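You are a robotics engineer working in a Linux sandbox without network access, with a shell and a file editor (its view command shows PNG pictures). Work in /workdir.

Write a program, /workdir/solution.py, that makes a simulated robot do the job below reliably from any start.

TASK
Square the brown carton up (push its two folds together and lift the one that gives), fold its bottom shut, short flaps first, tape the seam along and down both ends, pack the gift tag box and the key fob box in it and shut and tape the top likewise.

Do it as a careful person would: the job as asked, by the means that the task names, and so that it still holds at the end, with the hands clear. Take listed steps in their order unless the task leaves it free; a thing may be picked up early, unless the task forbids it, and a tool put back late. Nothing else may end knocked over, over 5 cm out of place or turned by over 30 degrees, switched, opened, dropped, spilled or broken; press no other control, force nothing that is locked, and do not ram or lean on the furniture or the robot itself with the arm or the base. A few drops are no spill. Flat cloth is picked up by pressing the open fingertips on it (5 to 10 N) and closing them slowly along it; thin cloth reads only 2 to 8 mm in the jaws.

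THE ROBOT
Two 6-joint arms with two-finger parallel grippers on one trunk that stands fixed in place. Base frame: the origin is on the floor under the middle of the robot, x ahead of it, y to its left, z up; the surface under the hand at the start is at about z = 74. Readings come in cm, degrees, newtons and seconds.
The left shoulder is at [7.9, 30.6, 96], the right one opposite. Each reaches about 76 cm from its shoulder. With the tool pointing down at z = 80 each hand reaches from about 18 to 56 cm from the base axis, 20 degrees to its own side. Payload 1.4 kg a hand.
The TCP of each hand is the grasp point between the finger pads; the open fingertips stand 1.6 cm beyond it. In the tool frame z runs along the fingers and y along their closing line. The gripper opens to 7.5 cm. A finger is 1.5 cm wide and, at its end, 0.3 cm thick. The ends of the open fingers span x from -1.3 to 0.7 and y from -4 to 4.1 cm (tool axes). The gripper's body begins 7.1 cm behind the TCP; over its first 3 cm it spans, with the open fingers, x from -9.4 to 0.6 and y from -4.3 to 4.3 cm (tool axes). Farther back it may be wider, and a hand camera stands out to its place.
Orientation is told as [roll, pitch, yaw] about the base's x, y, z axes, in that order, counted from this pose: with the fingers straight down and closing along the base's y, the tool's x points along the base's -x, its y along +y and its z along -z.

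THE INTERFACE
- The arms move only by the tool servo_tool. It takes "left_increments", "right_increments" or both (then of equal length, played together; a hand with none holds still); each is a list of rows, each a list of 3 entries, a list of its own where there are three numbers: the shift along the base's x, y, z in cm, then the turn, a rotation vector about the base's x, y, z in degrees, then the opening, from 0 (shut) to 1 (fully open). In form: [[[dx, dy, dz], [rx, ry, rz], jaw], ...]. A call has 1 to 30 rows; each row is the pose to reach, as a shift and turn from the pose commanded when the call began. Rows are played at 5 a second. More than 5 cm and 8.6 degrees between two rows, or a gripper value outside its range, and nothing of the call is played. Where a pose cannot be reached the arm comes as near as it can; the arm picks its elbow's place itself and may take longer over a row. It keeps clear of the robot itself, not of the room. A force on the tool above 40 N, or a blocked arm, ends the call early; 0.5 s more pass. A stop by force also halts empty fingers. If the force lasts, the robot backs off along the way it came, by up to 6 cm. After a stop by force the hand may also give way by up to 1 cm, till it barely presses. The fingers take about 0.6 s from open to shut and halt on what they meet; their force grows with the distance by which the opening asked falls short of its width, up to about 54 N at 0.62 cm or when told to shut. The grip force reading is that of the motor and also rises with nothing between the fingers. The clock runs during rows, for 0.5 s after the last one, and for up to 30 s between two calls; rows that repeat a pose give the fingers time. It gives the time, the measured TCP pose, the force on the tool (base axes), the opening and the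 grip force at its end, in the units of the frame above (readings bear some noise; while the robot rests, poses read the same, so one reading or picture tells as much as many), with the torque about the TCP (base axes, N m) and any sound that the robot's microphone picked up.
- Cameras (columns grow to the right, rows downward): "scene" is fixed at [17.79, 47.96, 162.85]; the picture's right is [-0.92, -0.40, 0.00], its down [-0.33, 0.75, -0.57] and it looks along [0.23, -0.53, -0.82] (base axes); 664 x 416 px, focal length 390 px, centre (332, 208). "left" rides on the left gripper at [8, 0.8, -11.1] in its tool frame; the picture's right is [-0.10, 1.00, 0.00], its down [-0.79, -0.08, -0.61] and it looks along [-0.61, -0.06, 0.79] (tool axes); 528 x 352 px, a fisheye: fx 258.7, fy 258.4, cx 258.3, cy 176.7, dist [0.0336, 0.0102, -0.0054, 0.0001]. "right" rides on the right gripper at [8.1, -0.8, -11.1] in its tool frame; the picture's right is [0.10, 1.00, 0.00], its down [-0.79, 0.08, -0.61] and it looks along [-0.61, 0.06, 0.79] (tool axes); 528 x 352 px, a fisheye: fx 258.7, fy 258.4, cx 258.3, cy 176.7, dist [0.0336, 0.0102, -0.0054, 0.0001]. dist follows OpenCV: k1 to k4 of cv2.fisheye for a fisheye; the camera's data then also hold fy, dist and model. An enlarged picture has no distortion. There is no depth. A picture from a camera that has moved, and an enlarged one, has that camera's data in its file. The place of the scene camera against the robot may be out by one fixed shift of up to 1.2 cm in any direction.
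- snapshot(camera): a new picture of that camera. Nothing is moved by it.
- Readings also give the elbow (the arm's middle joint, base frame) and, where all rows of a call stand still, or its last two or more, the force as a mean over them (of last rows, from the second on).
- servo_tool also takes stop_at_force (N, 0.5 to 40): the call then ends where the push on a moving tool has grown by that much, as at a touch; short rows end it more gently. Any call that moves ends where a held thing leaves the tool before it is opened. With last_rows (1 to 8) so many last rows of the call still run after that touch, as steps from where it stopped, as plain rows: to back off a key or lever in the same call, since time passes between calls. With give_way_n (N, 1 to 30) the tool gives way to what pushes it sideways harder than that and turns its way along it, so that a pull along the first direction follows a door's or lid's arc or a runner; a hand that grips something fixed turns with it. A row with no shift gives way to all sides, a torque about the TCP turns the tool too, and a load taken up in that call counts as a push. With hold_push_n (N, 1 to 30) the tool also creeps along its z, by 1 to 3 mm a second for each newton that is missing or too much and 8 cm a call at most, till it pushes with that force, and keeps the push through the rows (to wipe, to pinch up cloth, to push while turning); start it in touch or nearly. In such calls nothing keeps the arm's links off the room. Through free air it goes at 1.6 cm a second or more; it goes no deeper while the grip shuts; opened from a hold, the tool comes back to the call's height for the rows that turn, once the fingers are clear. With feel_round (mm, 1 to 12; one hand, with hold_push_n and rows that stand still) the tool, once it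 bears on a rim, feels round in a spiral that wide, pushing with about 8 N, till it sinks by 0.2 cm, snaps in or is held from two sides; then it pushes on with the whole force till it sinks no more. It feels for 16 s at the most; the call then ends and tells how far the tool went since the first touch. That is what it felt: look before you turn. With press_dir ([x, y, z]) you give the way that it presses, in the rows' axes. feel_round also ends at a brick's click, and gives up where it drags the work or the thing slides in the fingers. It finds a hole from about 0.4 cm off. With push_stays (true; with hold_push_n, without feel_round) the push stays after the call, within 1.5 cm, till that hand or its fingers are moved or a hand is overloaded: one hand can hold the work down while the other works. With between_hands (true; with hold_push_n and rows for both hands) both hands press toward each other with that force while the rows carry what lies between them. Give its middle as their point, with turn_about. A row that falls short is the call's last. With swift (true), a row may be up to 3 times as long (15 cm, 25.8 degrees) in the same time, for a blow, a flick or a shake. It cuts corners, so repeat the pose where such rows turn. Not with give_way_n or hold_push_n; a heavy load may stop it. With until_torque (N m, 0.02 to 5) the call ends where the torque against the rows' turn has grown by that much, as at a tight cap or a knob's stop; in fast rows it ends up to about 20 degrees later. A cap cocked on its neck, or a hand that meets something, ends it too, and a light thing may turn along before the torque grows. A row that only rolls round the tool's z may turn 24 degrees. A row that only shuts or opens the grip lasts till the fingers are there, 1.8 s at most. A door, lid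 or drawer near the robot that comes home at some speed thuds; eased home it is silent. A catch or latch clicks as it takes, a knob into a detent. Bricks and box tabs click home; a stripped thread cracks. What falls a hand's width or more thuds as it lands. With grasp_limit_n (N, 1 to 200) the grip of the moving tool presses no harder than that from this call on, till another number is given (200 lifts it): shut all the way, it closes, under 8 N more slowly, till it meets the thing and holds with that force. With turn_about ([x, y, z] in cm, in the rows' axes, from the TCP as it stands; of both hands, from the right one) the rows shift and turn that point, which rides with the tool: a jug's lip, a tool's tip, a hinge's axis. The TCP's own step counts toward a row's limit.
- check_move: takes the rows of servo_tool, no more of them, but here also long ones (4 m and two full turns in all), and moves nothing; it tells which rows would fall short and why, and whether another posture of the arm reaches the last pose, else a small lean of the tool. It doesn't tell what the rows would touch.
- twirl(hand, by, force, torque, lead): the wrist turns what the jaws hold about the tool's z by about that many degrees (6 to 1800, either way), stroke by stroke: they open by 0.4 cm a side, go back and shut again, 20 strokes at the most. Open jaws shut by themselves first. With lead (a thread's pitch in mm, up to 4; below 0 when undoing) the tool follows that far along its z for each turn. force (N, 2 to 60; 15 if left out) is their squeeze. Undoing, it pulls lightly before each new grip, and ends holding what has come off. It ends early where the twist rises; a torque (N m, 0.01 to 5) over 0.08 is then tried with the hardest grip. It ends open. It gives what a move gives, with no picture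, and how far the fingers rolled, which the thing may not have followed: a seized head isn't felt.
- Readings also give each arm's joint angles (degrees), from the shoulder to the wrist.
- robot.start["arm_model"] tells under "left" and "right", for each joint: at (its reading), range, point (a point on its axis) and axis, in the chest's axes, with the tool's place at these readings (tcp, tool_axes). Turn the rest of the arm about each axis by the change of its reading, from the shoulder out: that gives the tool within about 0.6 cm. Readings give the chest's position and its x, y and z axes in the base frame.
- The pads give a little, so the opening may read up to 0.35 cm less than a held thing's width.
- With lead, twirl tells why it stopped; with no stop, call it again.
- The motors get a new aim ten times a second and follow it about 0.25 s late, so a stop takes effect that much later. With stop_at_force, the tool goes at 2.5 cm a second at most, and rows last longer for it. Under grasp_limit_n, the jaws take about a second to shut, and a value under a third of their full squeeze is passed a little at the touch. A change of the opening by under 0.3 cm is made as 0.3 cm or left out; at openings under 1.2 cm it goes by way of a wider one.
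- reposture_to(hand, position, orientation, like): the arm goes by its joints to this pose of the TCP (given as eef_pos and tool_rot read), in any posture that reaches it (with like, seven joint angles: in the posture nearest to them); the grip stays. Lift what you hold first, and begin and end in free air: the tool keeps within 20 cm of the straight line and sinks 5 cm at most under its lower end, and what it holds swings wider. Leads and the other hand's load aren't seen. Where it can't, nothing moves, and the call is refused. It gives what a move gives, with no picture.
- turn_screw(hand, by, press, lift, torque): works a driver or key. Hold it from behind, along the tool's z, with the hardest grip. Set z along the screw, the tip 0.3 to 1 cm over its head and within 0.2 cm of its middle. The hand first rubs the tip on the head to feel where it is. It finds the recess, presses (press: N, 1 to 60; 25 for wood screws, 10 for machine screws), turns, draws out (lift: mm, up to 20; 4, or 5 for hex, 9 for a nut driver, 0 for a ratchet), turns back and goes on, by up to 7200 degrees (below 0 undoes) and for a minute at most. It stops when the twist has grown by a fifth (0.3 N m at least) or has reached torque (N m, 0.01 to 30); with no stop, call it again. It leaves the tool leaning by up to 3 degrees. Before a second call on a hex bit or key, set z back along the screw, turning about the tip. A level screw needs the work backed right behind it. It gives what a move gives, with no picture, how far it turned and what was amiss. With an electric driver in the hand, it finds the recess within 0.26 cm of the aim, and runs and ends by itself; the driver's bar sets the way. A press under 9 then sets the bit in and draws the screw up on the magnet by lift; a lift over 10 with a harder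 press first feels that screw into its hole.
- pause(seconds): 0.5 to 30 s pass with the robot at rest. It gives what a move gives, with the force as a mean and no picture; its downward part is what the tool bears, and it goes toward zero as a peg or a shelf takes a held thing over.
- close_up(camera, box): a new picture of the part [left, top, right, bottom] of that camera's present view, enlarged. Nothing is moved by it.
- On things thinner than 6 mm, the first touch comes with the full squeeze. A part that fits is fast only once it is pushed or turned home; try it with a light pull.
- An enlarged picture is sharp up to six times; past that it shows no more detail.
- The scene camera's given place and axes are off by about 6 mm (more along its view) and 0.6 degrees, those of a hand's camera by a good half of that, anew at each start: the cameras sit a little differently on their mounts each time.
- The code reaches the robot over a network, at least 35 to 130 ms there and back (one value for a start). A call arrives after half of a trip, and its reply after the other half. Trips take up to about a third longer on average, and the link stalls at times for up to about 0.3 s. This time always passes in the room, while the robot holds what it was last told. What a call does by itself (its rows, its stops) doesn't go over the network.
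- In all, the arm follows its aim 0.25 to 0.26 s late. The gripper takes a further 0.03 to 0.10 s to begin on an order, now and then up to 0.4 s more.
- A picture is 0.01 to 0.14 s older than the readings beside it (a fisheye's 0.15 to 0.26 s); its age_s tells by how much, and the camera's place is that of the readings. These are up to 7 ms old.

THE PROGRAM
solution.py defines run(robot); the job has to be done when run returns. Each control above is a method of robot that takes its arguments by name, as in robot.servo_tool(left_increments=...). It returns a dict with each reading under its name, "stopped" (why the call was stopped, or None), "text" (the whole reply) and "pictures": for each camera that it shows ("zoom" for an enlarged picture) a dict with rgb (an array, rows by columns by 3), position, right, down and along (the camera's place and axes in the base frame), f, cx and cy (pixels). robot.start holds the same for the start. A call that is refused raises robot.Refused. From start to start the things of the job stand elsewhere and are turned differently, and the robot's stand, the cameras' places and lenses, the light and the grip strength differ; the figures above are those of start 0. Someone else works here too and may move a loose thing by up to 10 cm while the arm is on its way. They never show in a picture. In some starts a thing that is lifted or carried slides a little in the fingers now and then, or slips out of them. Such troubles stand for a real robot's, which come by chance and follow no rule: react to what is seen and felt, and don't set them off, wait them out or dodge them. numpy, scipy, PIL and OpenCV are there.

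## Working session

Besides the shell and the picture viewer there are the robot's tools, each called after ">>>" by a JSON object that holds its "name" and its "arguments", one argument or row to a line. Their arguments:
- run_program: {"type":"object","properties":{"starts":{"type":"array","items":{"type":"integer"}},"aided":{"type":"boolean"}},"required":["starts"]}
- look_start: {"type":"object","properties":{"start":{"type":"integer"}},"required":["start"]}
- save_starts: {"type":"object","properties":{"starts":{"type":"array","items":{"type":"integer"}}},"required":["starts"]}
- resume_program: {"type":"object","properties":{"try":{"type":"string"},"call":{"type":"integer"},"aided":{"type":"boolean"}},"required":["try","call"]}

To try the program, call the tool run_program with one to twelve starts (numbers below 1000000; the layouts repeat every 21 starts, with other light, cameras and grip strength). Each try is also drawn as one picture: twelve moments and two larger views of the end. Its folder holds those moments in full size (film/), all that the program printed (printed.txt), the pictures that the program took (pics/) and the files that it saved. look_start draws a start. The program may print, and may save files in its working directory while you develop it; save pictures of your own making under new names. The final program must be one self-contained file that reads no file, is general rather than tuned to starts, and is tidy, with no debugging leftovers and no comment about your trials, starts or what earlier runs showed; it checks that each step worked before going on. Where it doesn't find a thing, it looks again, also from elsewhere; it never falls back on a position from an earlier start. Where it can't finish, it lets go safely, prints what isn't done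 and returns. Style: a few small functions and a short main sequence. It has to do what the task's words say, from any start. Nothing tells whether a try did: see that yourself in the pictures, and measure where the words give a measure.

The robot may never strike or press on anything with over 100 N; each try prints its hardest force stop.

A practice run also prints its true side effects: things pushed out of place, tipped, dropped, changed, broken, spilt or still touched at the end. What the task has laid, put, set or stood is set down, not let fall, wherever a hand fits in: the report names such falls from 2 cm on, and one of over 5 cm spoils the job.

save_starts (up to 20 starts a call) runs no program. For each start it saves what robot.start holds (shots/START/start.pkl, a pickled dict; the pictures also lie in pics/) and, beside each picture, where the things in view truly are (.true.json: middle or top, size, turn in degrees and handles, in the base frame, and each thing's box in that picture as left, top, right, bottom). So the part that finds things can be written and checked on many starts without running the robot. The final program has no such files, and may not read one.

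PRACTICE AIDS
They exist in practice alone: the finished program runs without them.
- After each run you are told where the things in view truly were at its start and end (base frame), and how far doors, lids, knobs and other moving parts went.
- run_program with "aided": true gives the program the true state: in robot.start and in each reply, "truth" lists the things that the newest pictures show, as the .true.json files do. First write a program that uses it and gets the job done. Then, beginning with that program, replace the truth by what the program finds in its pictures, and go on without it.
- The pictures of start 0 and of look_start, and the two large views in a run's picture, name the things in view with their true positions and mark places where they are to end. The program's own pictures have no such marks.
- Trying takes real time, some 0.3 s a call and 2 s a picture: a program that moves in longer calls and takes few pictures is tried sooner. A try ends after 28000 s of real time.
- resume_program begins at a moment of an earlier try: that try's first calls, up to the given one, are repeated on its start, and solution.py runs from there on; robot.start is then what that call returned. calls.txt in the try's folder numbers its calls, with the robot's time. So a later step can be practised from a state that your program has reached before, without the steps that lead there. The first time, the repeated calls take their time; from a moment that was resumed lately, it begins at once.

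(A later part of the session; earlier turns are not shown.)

```bash
cd /workdir; wc -l src/*.py; ls exp
```

```text
  130 src/dev.py
  518 src/geo.py
  131 src/kin.py
  158 src/more.py
  937 total
e1.py
e10.py
e11.py
e12.py
e13.py
e14.py
e15.py
e16.py
e17.py
e18.py
e19.py
e2.py
e20.py
e21.py
e22.py
e23.py
e24.py
e25.py
e26.py
e27.py
e28.py
e29.py
e3.py
e30.py
e31.py
e32.py
e33.py
e34.py
e35.py
e36.py
e37.py
e38.py
e39.py
e4.py
e40.py
e41.py
e42.py
e43.py
e44.py
e45.py
e46.py
e47.py
e48.py
e49.py
e5.py
e50.py
e51.py
e52.py
e53.py
e54.py
e6.py
e7.py
e8.py
e9.py
```

```bash
cd /workdir && cat src/geo.py
```

```text
def hand_points(jaw=0.0):
    """Surface points of the gripper in the tool frame: (fingers, rest)."""
    zs, xs, ys = [1.6, -0.8, -2, -3.4, -4.7, -5.6, -6.6], [-0.7, -2.8, -3.8, -5, -7, -9.5, -9.5], [.25, .6, 1, 1.6, 2.2, 2.6, 2.6]
    fing = []
    for z in np.arange(1.6, -6.7, -0.5):
        x0, t = np.interp(-z, -np.array(zs), xs), np.interp(-z, -np.array(zs), ys)
        for x in np.linspace(x0, 0.65, int((0.65 - x0) / 0.6) + 2):
            for y in (0, t):
                fing += [(x, s * (3.75 * jaw + y), z) for s in (-1, 1)]
    rest = [(x, y, z) for x in np.linspace(-9.5, .6, 15) for y in np.linspace(-4.3, 4.3, 13) for z in (-7, -8.2, -9.4) if abs(y) > 4 or x < -9 or x > .5 or z == -7]
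    rest += [(-4.4 + r * np.cos(a), r * np.sin(a), z) for a in np.arange(0, 6.28, .3) for z in np.arange(-10, -22.1, -.8) for r in [2.9 if z > -15 else 3.6]]
    rest += [(x, 0, -12.5) for x in np.arange(-1, 8, .5)] + [(8.5 + a, b, -12.5 + c) for a, c in ((1.6, 0), (-1.6, 0), (0, 1.6), (0, -1.6), (.8, .8), (.8, -.8)) for b in (-1.9, 0, 1.9)]
    return np.array(fing), np.array(rest)


T = 0.35


def carton_panels(c, A, theta=90, flaps=None):
    """c: front wall's middle; A: columns u (along the front wall), w (toward the top), n (into the carton). Boxes (name, centre, axes, half)."""
    flaps = flaps or {}
    u, w, n = A.T
    t = np.radians(theta)
    s = u * np.cos(t) + n * np.sin(t)
    L = c - 11 * u + n * T / 2
    out = []
    for name, a, e, ln, hh, inward in (("F", L, u, 22, 5.05, n), ("R", L + 22 * u, s, 15, 4.7, np.cross(s, w)), ("B", L + 15 * s, u, 22, 5.05, -n), ("L", L, s, 15, 4.7, -np.cross(s, w))):
        mid = a + e * ln / 2 - inward * T / 2
        out.append((name, mid, np.column_stack([e, w, inward]), vec(ln / 2, hh, T / 2)))
        for end, sg in (("B", -1), ("T", 1)):
            f = np.radians(flaps.get(name + end + "F", 0))
            dd = sg * w * np.cos(f) + inward * np.sin(f)
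            out.append((name + end + "F", mid + sg * w * hh + dd * 3.8, np.column_stack([e, dd, np.cross(e, dd)]), vec(ln / 2 - .3, 3.8, T / 2)))
    return out


def box_dist(P, box):
    q = np.abs((P - box[1]) @ box[2]) - box[3]


def clearance(p, R, jaw, boxes, skip_tip=1.0):
    fing, rest = hand_points(jaw)
    out = {}
    for part, P in (("fing", fing[fing[:, 2] < 1.6 - skip_tip]), ("body", rest)):
        P = P @ R.T + p
        dd = [(round(float(box_dist(P, b).min()), 1), b[0]) for b in boxes] + [(round(float(P[:, 2].min() - 74), 1), "table")]
        out[part] = min(dd)
    return out


def frame_from_truth(d):
    """Front wall's middle and axes from whichever truth entries are in view."""
    t = d.truth
    C = t["brown carton"]
    return np.array(C["centre"]), C


def squeeze_pose(h, mid, Q, phi, gap=0.0, F=0.0, jaw=0.8, ang=28, cone0=30):
    """Q: frame with y to the left along the squeeze."""
    s = 1 if h == "left" else -1
    a = np.radians(ang)
    R = Q @ rot(Y, phi + cone0) @ tool_axes(vec(np.sin(a), -s * np.cos(a), 0), x=vec(np.cos(a), s * np.sin(a), 0))
    y = Q[:, 1] * s
    tip = mid + y * (11.35 + gap)
    return (*loaded(h, tip - R @ vec(-0.6, 0, 1.6), R, [(tip, y * F)]), jaw)


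NAMES = {"F": "brown carton", "R": "brown carton right wall", "B": "brown carton back wall", "L": "brown carton left wall"}
for _s, _n in (("F", "front"), ("R", "right"), ("B", "back"), ("L", "left")):
    NAMES[_s + "BF"], NAMES[_s + "TF"] = f"brown carton {_n} bottom flap", f"brown carton {_n} top flap"


def true_carton(d, show=True):
    """Middle of the tube, axes (u, w, n), shear angle and flap angles from the newest truth."""
    S = d.seen
    now = lambda k: S[NAMES[k]]["now"]
    th = [now(k) if k != "B" else 180 - now(k) for k in "LRB" if NAMES[k] in S]
    theta = th[0] if th else d.mem.get("theta", 90)
    d.mem["theta"] = theta
    flaps = {k: now(k) for k in NAMES if len(k) == 3 and NAMES[k] in S}
    B = carton_panels(np.zeros(3), np.eye(3), theta, flaps)
    mid = np.mean([b[1] for b in B if len(b[0]) == 1], 0)
    M = np.array([b[1] - mid for b in B if NAMES[b[0]] in S]); P = np.array([S[NAMES[b[0]]]["centre"] for b in B if NAMES[b[0]] in S])
    A = Rot.align_vectors(P - P.mean(0), M - M.mean(0))[0].as_matrix()
    c = P.mean(0) - A @ M.mean(0)
    if show:
        print(f"   [{d.n}] carton", c.round(1), "u", A[:, 0], "w", A[:, 1], "th", theta, {k: v for k, v in flaps.items() if abs(v) > 2}, "res", np.abs(M @ A.T + c - P).max().round(2), len(P))
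    return c, A, theta, flaps


def square_up(d):
    t = d.truth["brown carton inside"]; u = rot(Z, t["yaw"]) @ X; v = np.cross(Z, u)
    c = np.array(t["top"]) + v * 4.45; c[2] = 74.3
    TL = TR = 35
    base = rot(Z, t["yaw"] + 90) @ aim(0, 0)
    RL, RR = rot(v, -TL) @ base, rot(v, TR) @ base
    L = c - u * 11.0; H = c + u * 11.0
    d.path({"left": [tip_cmd("left", L - u * 1.5 + Z * 14, RL, jaw=0), tip_cmd("left", L - u * 1.5 + Z * 1.5, RL)],
            "right": [tip_cmd("right", H + u * 15.5 + Z * 6, RR, jaw=0), tip_cmd("right", H + u * 16.5 + Z * 1.5, RR)]})
    d.path({"left": [tip_cmd("left", L - u * 1.5, RL), tip_cmd("left", L - u * 1.5, RL, [0, 0, -5])],
            "right": [tip_cmd("right", H + u * 16.5, RR), tip_cmd("right", H + u * 16.5, RR, [0, 0, -5])]}, step=0.5); tips(d, "table")
    L[2], H[2] = tip_now(d, "left")[0][2], tip_now(d, "right")[0][2] + 0.75
    d.path({"left": [tip_cmd("left", L - u * 1.5 + Z * .4, RL)], "right": [tip_cmd("right", H + u * 16.5 + Z * .4, RR)]}, step=0.5)
    off = settle(d, {"left": (L - u * 1 + Z * 0.05, RL), "right": (H + u * 16, RR)})
    d.path({"left": [tip_cmd("left", L + u * 0.6 + off["left"], RL, -Z)], "right": [tip_cmd("right", H + u * 14.4 + off["right"], RR)]}, step=0.3); tips(d, f"in")
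    L, H = tip_now(d, "left")[0], tip_now(d, "right")[0] - u * 15
    def way(t, F, tl=TL, tr=TR, r=15):
        a = np.radians(t)
        p = H + u * (r * np.cos(a)) + Z * r * np.sin(a)
        n = unit(p - L)
        return tip_cmd("left", L, rot(v, -tl) @ base, n * F - Z * 2), tip_cmd("right", p, rot(v, tr) @ base, -n * F)
    def at(*ws):
        ws = [way(*w) for w in ws]
        d.path({"left": [w[0] for w in ws], "right": [w[1] for w in ws]}, step=0.7, turn=4); tips(d, "arc")
        print(angles(d).get("LW"))
        return angles(d).get("LW")
    at((0, 6))
    for F in (15, 20, 26):
        if at((5, F)) > 3.5: break
    else:
        raise SystemExit
    at((8, F * .8), (12, 8, TL, TR - 4), (18, 6, TL, TR - 8), (30, 5, TL, 20), (45, 4, TL, 15), (60, 3, TL, 10), (75, 3, 40, 10), (90, 3, 45, 10))
    at(*[(t, 0, 58, 10, 14.3) for t in (90, 100, 110, 120, 130, 137)])
    at(*[(t, 0, 58, 10, 14.3) for t in (130, 120, 110, 100, 90, 80, 70)])
    d.path({"left": [(d.cmd["left"][0] - u * 3 + Z * 1, None), (d.cmd["left"][0] - u * 3 + Z * 8, None)], "right": [(d.cmd["right"][0] + u * 2, None), (d.cmd["right"][0] + u * 3, None)]})


def drag(d, goal):
    C = d.truth["brown carton"]
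    c = np.array(C["centre"]); u = rot(Z, C["yaw"]) @ X
    R = aim(0, 5)
    m = c + u * 7.5; m[2] = 75.3
    d.path({"right": [tip_cmd("right", m + Z * 12, R, jaw=1), tip_cmd("right", m + Z * 1.5, R)]})
    d.path({"right": [tip_cmd("right", m, R), tip_cmd("right", m, R, [0, 0, -6])]}, step=0.5)
    m2 = m + vec(*goal, c[2]) - c
    d.path({"right": [tip_cmd("right", m2, R, unit(m2 - m) * 2.5 - Z * 6)]}, step=1); tips(d, "dragged", ["right"])
    m2 = tip_now(d, "right")[0]
    d.path({"right": [tip_cmd("right", m2, R), tip_cmd("right", m2 + Z * 6, R), tip_cmd("right", m2 + Z * 8 - Y * 15, R)]}, step=1)
    d.snap(); print(body(d))


def shift_box(d, name, az, tilt, goal, az2, h="left"):
    b = np.array(d.truth[name]["centre"]) + Z * 1.0
    g = vec(*goal, b[2])
    R, R2 = aim(az, tilt), aim(az2, tilt)
    tpath(d, {h: [(b + Z * 10, R, 1), (b, R, 1)]})
    d.go(h, jaw=0, hold=4, grasp_limit_n=12)
    tpath(d, {h: [(b + Z * 1.5, R), (g + Z * 1.5, R2), (g + Z * .1, R2)]})
    d.go(h, jaw=1, hold=4, grasp_limit_n=200)
    tpath(d, {h: [(g + Z * 8 - X * 3, R2)]})


def gun_lying(point, yaw, lift=0.0):
    G = rot(Z, yaw)
    return vec(point[0], point[1], 76.9 + lift) + G @ ROLLER, G


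def take_gun(d, point, yaw, beta, flip, gx=3.0):
    d.mem["grasp"] = (vec(gx, 0, -0.5), rot(Y, -beta) @ DOWN @ rot(Z, 180 * flip))
    p, R = gun_tool(*gun_lying(point, yaw), d.mem["grasp"])
    glide(d, {"right": (*to_read("right", p + Z * 9, R), .7)})
    tgo(d, "right", p, R, step=1)
    d.go("right", jaw=0, hold=4, tag="gun")


def lay_gun(d, point, yaw):
    d.path({"right": [gun_cmd(d, *gun_lying(point, yaw, .3))]}, step=.7)
    p, R = gun_tool(*gun_lying(point, yaw), d.mem["grasp"])
    tgo(d, "right", p, R, step=.7); d.go("right", jaw=.7, hold=4)
    tgo(d, "right", p + Z * 9, R)


def yaw_carton(d, c, yaw0, c2, yaw1, up=10.3):
    """Left hand pinches the long flap on the side given by yaw0 (az of its outward normal)."""
    def hand(c, yaw, back=0):
        R = aim(yaw - 90, 50)
        return c + rot(Z, yaw) @ vec(7.7, 7.8, up) - R[:, 2] * back, R
    glide(d, {"left": (*to_read("left", *hand(c, yaw0, 7)), .45)}); tgo(d, "left", *hand(c, yaw0), step=1)
    d.go("left", jaw=0, hold=4)
    tpath(d, {"left": [hand(c + (c2 - c) * t + Z * 1.2, yaw0 + (yaw1 - yaw0) * t) for t in np.linspace(0, 1, 7)] + [hand(c2, yaw1)]}, step=1.2, turn=5)
    d.go("left", jaw=.45, hold=4); tgo(d, "left", *hand(c2, yaw1, 6))


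class Frame:
    """Carton frame: U along the seam (pull direction), V = Z x U, origin on the seam at the long flaps' hinge height."""
    def __init__(s, c, az):
        s.az, s.o = az, np.array(c) + Z * 5.05
        s.U = rot(Z, az) @ X; s.V = np.cross(Z, s.U)
    def __call__(s, u, v, z):
        return s.o + s.U * u + s.V * v + Z * z
    def of(s, p):
        e = np.array(p) - s.o
        return vec(e @ s.U, e @ s.V, e[2])


def true_frame(d, near=150):
    c, A, th, fl = true_carton(d)
    az = np.degrees(np.arctan2(A[1, 0], A[0, 0]))
    return Frame(c, near + (az - near + 90) % 180 - 90)


def rel_tips(d, C, tag, hands=("left", "right")):
    print(f"[{d.n}] {tag}", *[f"{h[0]} {C.of(tip_now(d, h)[0]).round(1)} F {C.of(C.o + tip_now(d, h)[2]).round(0)}" for h in hands], d.r["stopped"] or "", "".join(l for l in d.r["text"].split("\n") if "sound" in l or "hear" in l))


def short_flaps(d, c, deep=(168, 168), wait=15):
    S = {"left": 1, "right": -1}
    def at(f, r, tilt, load=1):
        out = {}
        for (h, s), top in zip(S.items(), deep):
            g = min(f, top); a = np.radians(g)
            F = load * (0.35 * (0.4 * g + 7.8) / r + (g > 85)) * (g > 0)
            out[h] = tip_cmd(h, c + Y*s*(11 - r*np.sin(a) + .35*np.cos(a)) + Z*(4.7 + r*np.cos(a) + .35*np.sin(a)), aim(-90*s, tilt), -F*(Y*s*np.cos(a) + Z*np.sin(a)), 0)
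        return out
    def run(*ws):
        ws = [at(*w) for w in ws]
        d.path({h: [w[h] for w in ws] for h in S}, step=1); tips(d, "short"); true_carton(d)
    glide(d, at(-40, 7, 55))
    run((0, 6, 55), (20, 6, 55), (40, 6, 50), (60, 5.5, 45), (90, 5.5, 32))
    run((110, 5.5, 26), (135, 5.5, 20), (150, 6, 15), (168, 6.3, 11))
    d.call("pause", seconds=wait); true_carton(d)
    run((150, 6, 15, .8), (135, 5.5, 20, .6), (110, 5.5, 26, .3), (85, 5.5, 32, 0), (50, 6, 35, 0))


def long_flaps(d, C):
    RL = aim(C.az + 180, 52)
    def left(u, v, z, gap, push=(0,0,0)):
        return tip_cmd("left", C(u, v, z), RL, push, gap / 7.5)
    def load(f, r):
        return 0.52 * (0.4 * f + 7.8) / r * (f > 0)
    def right(f, r, tilt, u=4, extra=0):
        a = np.radians(f)
        return tip_cmd("right", C(u, 7.5 - r*np.sin(a) + .35*np.cos(a), r*np.cos(a) + .35*np.sin(a)), aim(C.az - 90, tilt), -(load(f, r) + extra)*(C.V*np.cos(a) + Z*np.sin(a)), 0)
    glide(d, {"left": left(11, -6, 8, 4.2), "right": right(-35, 7, 70)})
    d.path({"left": [left(7, -5.8, 3, 4.2), left(7, -5.8, -.3, 4.2, -Z*2)]}, step=1); rel_tips(d, C, "held"); true_carton(d)
    for f, tilt in ((0, 74), (15, 72), (30, 68), (45, 62), (60, 56), (75, 50), (90, 45)):
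        d.path({"right": [right(f, 6, tilt)], "left": [left(7, -5.8, -.3, 4.2, -Z*2 + C.V * load(f, 6) * np.cos(np.radians(f)))]}, step=.7); rel_tips(d, C, f"f {f}"); true_carton(d)
    d.path({"right": [right(90, 6, 45, extra=4)]}, step=.7); rel_tips(d, C, "pin"); true_carton(d)
    C = true_frame(d)
    def left2(f, r, gap, extra=0, u=7):
        a = np.radians(f)
        return left(u, -7.5 + r*np.sin(a) - .35*np.cos(a) + gap/2, r*np.cos(a) + .35*np.sin(a), gap, load(f, r)*(C.V*np.cos(a) - Z*np.sin(a)) - Z*extra)
    d.path({"left": [left2(-5, 6, 4.2)], "right": [right(90, 5.5, 45, u=-4, extra=2)]}, step=.7); rel_tips(d, C, "up"); true_carton(d)
    d.path({"right": [right(90, 5.5, 45, u=-4, extra=8)]}, step=.7)
    for f in (15, 30, 45, 60, 75, 90):
        d.path({"left": [left2(f, 5.6, 4.2)]}, step=.7); rel_tips(d, C, f"f {f}"); true_carton(d)
    d.path({"left": [left2(90, 5.4, 4.2, 12)]}, step=.7); rel_tips(d, C, "both"); true_carton(d)
    d.path({"right": [right(90, 5.5, 45, u=-4, extra=-4), right(40, 9, 45, u=-4, extra=-1.4)]}, step=1); rel_tips(d, C, "free"); true_carton(d)


class Track:
    """Moves fingertips under load: the feed-forward is the model force plus part of its last error."""
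    def __init__(s, d):
        s.d, s.extra = d, {"left": np.zeros(3), "right": np.zeros(3)}
    def __call__(s, goals, gain=0.7, cap=4, **kw):
        d = s.d
        d.path({h: [tip_cmd(h, g[0], g[1], g[2] + s.extra[h], g[3])] for h, g in goals.items()}, **{"step": .7, **kw})
        for h, g in goals.items():
            e = -tip_now(d, h)[2] - g[2] - s.extra[h]
            if len(g) > 4: e = e - g[4] * (e @ g[4]); s.extra[h] -= g[4] * (s.extra[h] @ g[4])
            x = s.extra[h] + gain * e
            s.extra[h] = x * min(1, cap / (np.linalg.norm(x) + 1e-9))


def long_flaps(d, C):
    go = Track(d)
    RL = aim(C.az + 180, 52)
    def left(u, v, z, gap, push=(0,0,0)):
        return C(u, v, z), RL, np.array(push, float), gap / 7.5
    def load(f, r):
        return max(0, min(2.7 * f, 33 + .14 * f)) / r
    def right(f, r, tilt, u=4, extra=0):
        a = np.radians(f)
        return C(u, 7.5 - r*np.sin(a) + .35*np.cos(a), r*np.cos(a) + .35*np.sin(a)), aim(C.az - 90, tilt), -(load(f, r) + extra)*(C.V*np.cos(a) + Z*np.sin(a)), 0
    glide(d, {"left": tip_cmd("left", *left(11, -6, 8, 4.2)), "right": tip_cmd("right", *right(-35, 7, 70))})
    d.path({"left": [tip_cmd("left", *left(7, -5.8, 3, 4.2)), tip_cmd("left", *left(7, -5.8, -.3, 4.2))], "right": [tip_cmd("right", *right(f, 6.4, 74)) for f in (-20, -2)]}, step=1); rel_tips(d, C, "held"); true_carton(d)
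    for f, tilt in ((7, 74), (15, 72), (22, 70), (32, 68), (45, 62), (60, 56), (75, 50), (88, 45)):
        r = np.interp(f, [15, 60], [6.4, 5.8])
        go({"right": right(f, r, tilt), "left": left(7, -5.8, -.3, 4.2, -Z*1 + C.V * load(f, r) * np.cos(np.radians(f)))}); rel_tips(d, C, f"f {f}"); true_carton(d)
    go({"right": (*right(90, 5.8, 45, extra=3), Z)}); rel_tips(d, C, "pin"); true_carton(d)
    C = true_frame(d)
    def left2(f, r, gap, extra=0, u=7):
        a = np.radians(f)
        return left(u, -7.5 + r*np.sin(a) - .35*np.cos(a) + gap/2, r*np.cos(a) + .35*np.sin(a), gap, load(f, r)*(C.V*np.cos(a) - Z*np.sin(a)) - Z*extra)
    go = Track(d)
    d.path({"left": [tip_cmd("left", *left2(-3, 6.4, 4.2))], "right": [tip_cmd("right", *right(90, 5.8, 45, u=-3, extra=1))]}, step=.7); rel_tips(d, C, "up"); true_carton(d)
    for f in (0, 7, 15, 22, 32, 45, 60, 75, 88):
        r = np.interp(f, [15, 60], [6.4, 5.6])
        p, R, F, jaw = right(90, 5.8, 45, u=-3, extra=8)
        go({"left": left2(f, r, 4.2), "right": (p, R, F - C.V * .6 * load(f, r) * np.cos(np.radians(f)), jaw, Z)}, cap=3); rel_tips(d, C, f"f {f}"); true_carton(d)
    d.path({"left": [tip_cmd("left", *left2(90, 5.4, 4.2, 12))]}, step=.7); rel_tips(d, C, "both"); true_carton(d)
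    d.path({"right": [tip_cmd("right", *right(90, 5.8, 45, u=-3, extra=-7.8)), tip_cmd("right", *right(40, 9, 45, u=-3, extra=-4.3))]}, step=1); rel_tips(d, C, "free"); true_carton(d)


def flap_grip(C, side, f, tilt=70, back=0, r=5.3, deep=2.6, lift=0):
    """Left hand pinching the long flap on that side (-1: A, +1: B) at its +U end."""
    Q = rot(C.U, side * f)
    R = Q @ aim(C.az + 180, tilt)
    tip = C(0, side * 7.5, lift) + Q @ (C.U * (10.7 - deep) + C.V * side * .17 + Z * r)
    return tip - R @ vec(0, 0, 1.6 + back), R


def roll_flap(d, C, side, fs, jaw=0):
    ways = []
    for f in fs:
        p, R = flap_grip(C, side, f)
        q = ik("left", p, R); assert margin("left", p, R) > 2, (f, q)
        ways.append((*to_read("left", p, R), jaw))
    d.path({"left": ways}, step=1, turn=6)
    p, R = to_true("left", d.p["left"], d.R["left"]); p0, R0 = flap_grip(C, side, fs[-1])
    print(f"[{d.n}] roll {fs[-1]} err", C.of(C.o + p - p0).round(1), C.of(C.o + rotvec(R @ R0.T)).round(1), "gap", d.r["left_finger_gap"], d.r["left_grip_force"]); true_carton(d)


def long_flaps(d, C):
    go = Track(d)
    def left(u, v, z, gap, push=(0,0,0), lean=0):
        return C(u, v, z), rot(C.U, -lean) @ aim(C.az + 180, 52), np.array(push, float), gap / 7.5
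    def load(f, r):
        return max(0, min(3.4 * f, 44 + .1 * f)) / r
    def right(f, r, tilt, u=5, extra=0, dv=0):
        a = np.radians(f)
        return C(u, dv + 7.5 - r*np.sin(a) + .35*np.cos(a), r*np.cos(a) + .35*np.sin(a)), aim(C.az - 90, tilt), -(load(f, r) + extra)*(C.V*np.cos(a) + Z*np.sin(a)), 0
    at = lambda h: C.of(tip_now(d, h)[0])
    glide(d, {"left": tip_cmd("left", *left(11, -6, 8, 4.2)), "right": tip_cmd("right", *right(-35, 8, 70))})
    d.path({"left": [tip_cmd("left", *left(7, -5.8, 3, 4.2)), tip_cmd("left", *left(7, -5.8, -.3, 4.2, lean=5))], "right": [tip_cmd("right", *right(f, 7, 76)) for f in (-20, -2)]}, step=1); rel_tips(d, C, "held"); true_carton(d)
    for f, tilt in ((10, 76), (20, 76), (32, 72), (45, 64), (60, 56), (75, 50), (88, 45)):
        r = np.interp(f, [20, 60], [7, 6])
        for k in range(4):
            g = right(f, r, tilt)
            go({"right": g, "left": left(7, -5.8, -.3, 4.2, -Z*1 + C.V * load(f, r) * np.cos(np.radians(f)), lean=5)}, gain=.9, cap=6); rel_tips(d, C, f"f {f}"); true_carton(d)
            if f > 70 or (at("right")[1] - C.of(g[0])[1]) - (at("left")[1] + 5.8) < .6: break
    go({"right": (*right(90, 5.8, 45, extra=3), Z)}); rel_tips(d, C, "pin"); true_carton(d)
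    C = true_frame(d)
    def left2(f, r, gap, extra=0, u=7):
        a = np.radians(f)
        return left(u, -7.5 + r*np.sin(a) - .35*np.cos(a) + gap/2, r*np.cos(a) + .35*np.sin(a), gap, load(f, r)*(C.V*np.cos(a) - Z*np.sin(a)) - Z*extra)
    go = Track(d)
    d.path({"left": [tip_cmd("left", *left2(-3, 6.4, 4.2))], "right": [tip_cmd("right", *right(90, 5.8, 45, u=-2, extra=1))]}, step=.7); rel_tips(d, C, "up"); true_carton(d)
    for f in (0, 10, 20, 32, 45, 60, 75, 88):
        r = np.interp(f, [15, 60], [6.4, 5.6])
        p, R, F, jaw = right(90, 5.8, 45, u=-2, extra=10)
        go({"left": left2(f, r, 4.2), "right": (p, R, F - C.V * .6 * load(f, r) * np.cos(np.radians(f)), jaw, Z)}, cap=3); rel_tips(d, C, f"f {f}"); true_carton(d)
    d.path({"left": [tip_cmd("left", *left2(90, 5.4, 4.2, 12))]}, step=.7); rel_tips(d, C, "both"); true_carton(d)
    d.path({"right": [tip_cmd("right", *right(90, 5.8, 45, u=-2, extra=-9)), tip_cmd("right", *right(40, 9, 45, u=-2, extra=-5.3))]}, step=1); rel_tips(d, C, "free"); true_carton(d)


def gun_points():
    P = [(x, y, z) for x in np.arange(-6, 7.1, 1) for y in (-1.1, 1.1) for z in (-1.7, 1.7)]
    P += [(13.05 + 5.45 * np.cos(a), 2.5 + 5.45 * np.sin(a), z) for a in np.arange(0, 6.28, .25) for z in (-2.6, 0, 2.6)]
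    P += [(23.55 + 1.2 * np.cos(a), -3.35 + 1.2 * np.sin(a), z) for a in np.arange(0, 6.28, .6) for z in (-2.9, 0, 2.9)]
    P += [(22.35, -.85, z) for z in (-2.6, 0, 2.6)] + [(x, y, -2.9) for x in np.arange(6, 24) for y in (-2, 2 if x < 18 else -4)]
    return np.array(P)


def hold_cmd(C, u, z, gap, push=(0, 0, 0), tilt=None, v=0):
    tilt = tilt or np.interp(z, [1, 9], [20, 36])
    return tip_cmd("left", C(u, v, z), aim(C.az + 180, tilt), push, gap / 7.5)


def shut_long(d, C, u=8, F=18):
    glide(d, {"left": hold_cmd(C, u + 1, 9.5, 7.5)})
    d.path({"left": [hold_cmd(C, u, 5.6, 7.5)]}, step=1); rel_tips(d, C, "on", ["left"]); true_carton(d)
    d.path({"left": [hold_cmd(C, u, z, g, -Z * f) for z, g, f in ((4.5, 6, 4), (3, 4.5, 9), (1.5, 3.5, 14), (.4, 3, F))]}, step=.6); rel_tips(d, C, "shut", ["left"]); true_carton(d)


def gun_at(d, C, u, z, alpha, push=(0, 0, 0), v=0):
    return (*gun_cmd(d, C(u, v, z), gun_axes(C.U, alpha), push), 0)


def gun_rel(d, C, tag):
    roller, G, F = gun_now(d)
    print(f"[{d.n}] {tag} roller", C.of(roller).round(1), "alpha", round(np.degrees(np.arctan2(-G[2, 0], G[2, 1])), 1), "axis", C.of(C.o + G[:, 2]).round(2), "F", C.of(C.o + F).round(1), "left", C.of(tip_now(d, "left")[0]).round(1), d.r["stopped"] or "",
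          [l for l in d.r["text"].split("\n") if "sound" in l or "hear" in l] or "")


def swing(d, goal, bump=9, h="right"):
    q0, q1 = ik(h, *d.cmd[h]), ik(h, goal[0], goal[1])
    ways = []
    for t in np.linspace(0, 1, 9)[1:]:
        p, R, _ = fk(h, q0 + (q1 - q0) * t)
        ways.append((p + Z * bump * np.sin(np.pi * t), R, None))
    d.path({h: ways}, step=2.5, turn=7)


def seg(a, b, n=8):
    return a + (b - a) * np.linspace(0, 1, n)[:, None]


_HP = np.vstack(hand_points(0.4))[::5]


def arm_points(h, p, R):
    P = fk(h, ik(h, p, R))[2]
    L = np.vstack([seg(P[0], P[1]), seg(P[1], P[2]), seg(P[2], P[3], 3)])
    return np.vstack([_HP @ R.T + p, L]), np.r_[np.zeros(len(_HP)), np.full(len(L), 3.5)]


def apart(A, B):
    from scipy.spatial.distance import cdist
    return (cdist(A[0], B[0]) - A[1][:, None] - B[1][None]).min()


def stand_gap(A):
    P, r = A
    col = np.hypot(P[:, 0] + 5.5, P[:, 1]) - 3.5 - r
    plate = box_dist(P, ("", vec(0, 0, 80), np.eye(3), vec(15, 42, 9))) - r
    return min(col.min(), plate[r == 0].min())


def clamp(mid, half, cone, ang, gap=0.0, F=0.0, jaw=0.6):
    out = {}
    for h, s in (("left", 1), ("right", -1)):
        a = np.radians(ang)
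        R = rot(Y, cone) @ tool_axes(vec(np.sin(a), -s * np.cos(a), 0), x=vec(np.cos(a), s * np.sin(a), 0))
        tip = mid + Y * s * (half + gap)
        out[h] = (*loaded(h, tip - R @ vec(-0.6 if ang < 30 else .6, 0, 1.6), R, [(tip, Y * s * F)]), jaw)
    return out


def both(d, ws, **kw):
    return d.path({h: [w[h] for w in ws] for h in ws[0]}, **kw)


def quarter(d, mid, half, corner, x1, cone0, sign, F=6, ang=13):
    """corner: (x, z) from mid of the lowest edge to clear, z below and x on the side that goes down."""
    both(d, [clamp(mid, half, cone0, ang, gap=.8)], step=1)
    both(d, [clamp(mid, half, cone0, ang, F=F)], step=.7); tips(d, "grip")
    for part in ((0, 15, 30, 45), (60, 75, 90)):
        ws = []
        for phi in part:
            p = vec(mid[0] + (x1 - mid[0]) * phi / 90, 0, 74.9 + corner[0] * np.sin(np.radians(phi)) + corner[1] * np.cos(np.radians(phi)))
            ws.append(clamp(p, half, cone0 + sign * phi, ang, F=F))
        both(d, ws, step=.8, turn=4); tips(d, f"phi {phi}"); true_carton(d)
    p[2] -= .95
    both(d, [clamp(p, half, cone0 + sign * 90, ang, F=F)], step=.5)
    both(d, [clamp(p, half, cone0 + sign * 90, ang, gap=1.2)], step=.7); tips(d, "off"); true_carton(d)
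    return p


def turn_carton(d, C, c1, az, tilt=45, deep=8, lift=.6):
    g = lambda F, **k: flap_grip(F, -1, 0, tilt=tilt, deep=deep, **{"r": 5, **k})
    glide(d, {"left": (*to_read("left", *g(C, r=10.5)), .5)})
    tgo(d, "left", *g(C), step=1); d.go("left", jaw=0, hold=4)
    c0 = C.o - Z * 5.05; c1 = vec(*c1, c0[2])
    Cs = [Frame(c0 + (c1 - c0) * t, C.az + (az - C.az) * t) for t in np.linspace(0, 1, 7)]
    tpath(d, {"left": [g(F, lift=lift) for F in Cs] + [g(Cs[-1])]}, step=1.2, turn=5)
    d.go("left", jaw=.5, hold=4); tgo(d, "left", *g(Cs[-1], r=11))


def pack(d, C, name, size, off, t, dv, ways, stage=vec(44, 25, 0), F=28):
    b = np.array(d.truth[name]["centre"]); az = (d.truth[name]["yaw"] + 180) % 180 - 90
    wide = min(1, (size[0] + 2) / 7.5)
    R = aim(az, 40); p = b + Z * 1 - rot(Z, az) @ X * 1.5
    glide(d, {"left": (vec(50, 27, 99), aim(-20, 40), 1)})
    glide(d, {"left": (*to_read("left", p + Z * 8 - X * 3, R), 1)})
    tgo(d, "left", p, R, step=1.2); d.go("left", jaw=0, hold=4, grasp_limit_n=F, tag="box")
    R = aim(0, 40); p2 = stage + Z * p[2] - X * 1.5
    tpath(d, {"left": [(p + Z * 1.5, aim(az, 40)), (p2 + Z * 1.5, R)]}, step=1.5); tips(d, "held", ["left"]); print(d.r["left_force"], qerr(d, "left"))
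    tgo(d, "left", p2, R, step=.7); d.go("left", jaw=wide, hold=3); print(qerr(d, "left"))
    p = stage + Z * (74.1 + size[2]) - X * off
    tgo(d, "left", p, aim(0, t), step=1); d.go("left", jaw=0, hold=4, tag="regrasp"); d.tell(name)
    def pose(u, zb, psi, t2):
        Q = rot(C.V, psi) @ rot(C.U, -t2)
        b = C(u, dv, 0); b[2] = 74 + zb
        return b + Q @ (Z * (size[2] + .1) + C.V * off), Q @ aim(C.az - 90, t)
    top = pose(*ways[0])
    tpath(d, {"left": [(p + Z * 3, aim(0, t)), (vec(p[0] - 1, p[1], top[0][2]), top[1]), top]}, step=1.5); d.tell(name)
    for w in ways[1:]:
        tgo(d, "left", *pose(*w), step=.8); tips(d, f"in {w}", ["left"]); d.tell(name); true_carton(d)
    d.go("left", jaw=(size[0] + .8) / 7.5, hold=3, grasp_limit_n=200); d.tell(name)
    tpath(d, {"left": [pose(*w) for w in ways[-2::-1]]}, step=1.2); d.tell(name); true_carton(d)


def pack(d, C, name, size, off, t, dv, ways, stage=vec(42, 26, 0), F=28, W=2.5):
    b = np.array(d.truth[name]["centre"]); az = (d.truth[name]["yaw"] + 180) % 180 - 90
    wide = min(1, (size[0] + 2) / 7.5)
    R = aim(az, 40); p = b + Z * 1 - rot(Z, az) @ X * 1.5
    glide(d, {"left": (vec(50, 27, 102), aim(-20, 40), 1)})
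    glide(d, {"left": (*to_read("left", p + Z * 8 - X * 3, R), 1)})
    tgo(d, "left", p, R, step=1.2); d.go("left", jaw=0, hold=4, grasp_limit_n=F)
    R = aim(0, 40); p2 = stage + Z * p[2] - X * 1.5
    tpath(d, {"left": [(p + Z * 2, aim(az, 40)), (p2 + Z * 2, R)]}, step=1.5); tips(d, "held", ["left"])
    tgo(d, "left", p2, R, step=.7); d.go("left", jaw=wide, hold=3)
    p = stage + Z * (74.1 + size[2]) - X * off
    tgo(d, "left", p, aim(0, t), step=1); d.go("left", jaw=0, hold=4); d.tell(name)
    def pose(u, zb, psi, t2, w=W):
        Q = rot(C.V, psi) @ rot(C.U, -t2)
        b = C(u, dv, 0); b[2] = 74 + zb
        return (*loaded("left", b + Q @ (Z * (size[2] + .1) + C.V * off), Q @ aim(C.az - 90, t), [(b, -Z * w)]), None)
    d.path({"left": [(*to_read("left", p + Z * 3, aim(0, t)), None), pose(20, 12, 0, 6), pose(19, 22, 0, 14), pose(*ways[0])]}, step=1.5); d.tell(name); true_carton(d)
    for w in ways[1:]:
        d.path({"left": [pose(*w)]}, step=.8); tips(d, f"in {w}", ["left"]); d.tell(name); true_carton(d)
    d.path({"left": [pose(*ways[-1], w=0)]}, step=.8); d.tell(name)
    d.go("left", jaw=(size[0] + .8) / 7.5, hold=3, grasp_limit_n=200); d.tell(name)
    d.path({"left": [pose(*w, w=0) for w in ways[-2::-1]]}, step=1.2); d.tell(name); true_carton(d)


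def carry(d, C, side, f, c1, az, lift=.3, **k):
    c0 = C.o - Z*5.05; c1 = vec(*c1, c0[2])
    Cs = [Frame(c0 + (c1 - c0) * t, C.az + (az - C.az) * t) for t in np.linspace(0, 1, 5)[1:]]
    tpath(d, {"left": [flap_grip(F, side, f, lift=lift, **k) for F in Cs] + [flap_grip(Cs[-1], side, f, **k)]}, step=1.2, turn=5)
    print("want", c1, Cs[-1].U); true_carton(d)
    return Cs[-1]


def now_frame(d, c, az):
    C = true_frame(d, az)
    return Frame(vec(*c, C.o[2] - 5.05), az) if type(d.robot).__name__ == "Mock" else C


def short_at(C, h, f, r, tilt, load=1, v=0):
    s = 1 if h == "left" else -1
    a = np.radians(f)
    F = load * (0.35 * (0.4 * f + 7.8) / r + (f > 85)) * (f > 0)
    return tip_cmd(h, C(s*(11 - r*np.sin(a) + .35*np.cos(a)), v, -.35 + r*np.cos(a) + .35*np.sin(a)), aim(C.az - 90 - 90*s, tilt), -F*(C.U*s*np.cos(a) + Z*np.sin(a)), 0)
```

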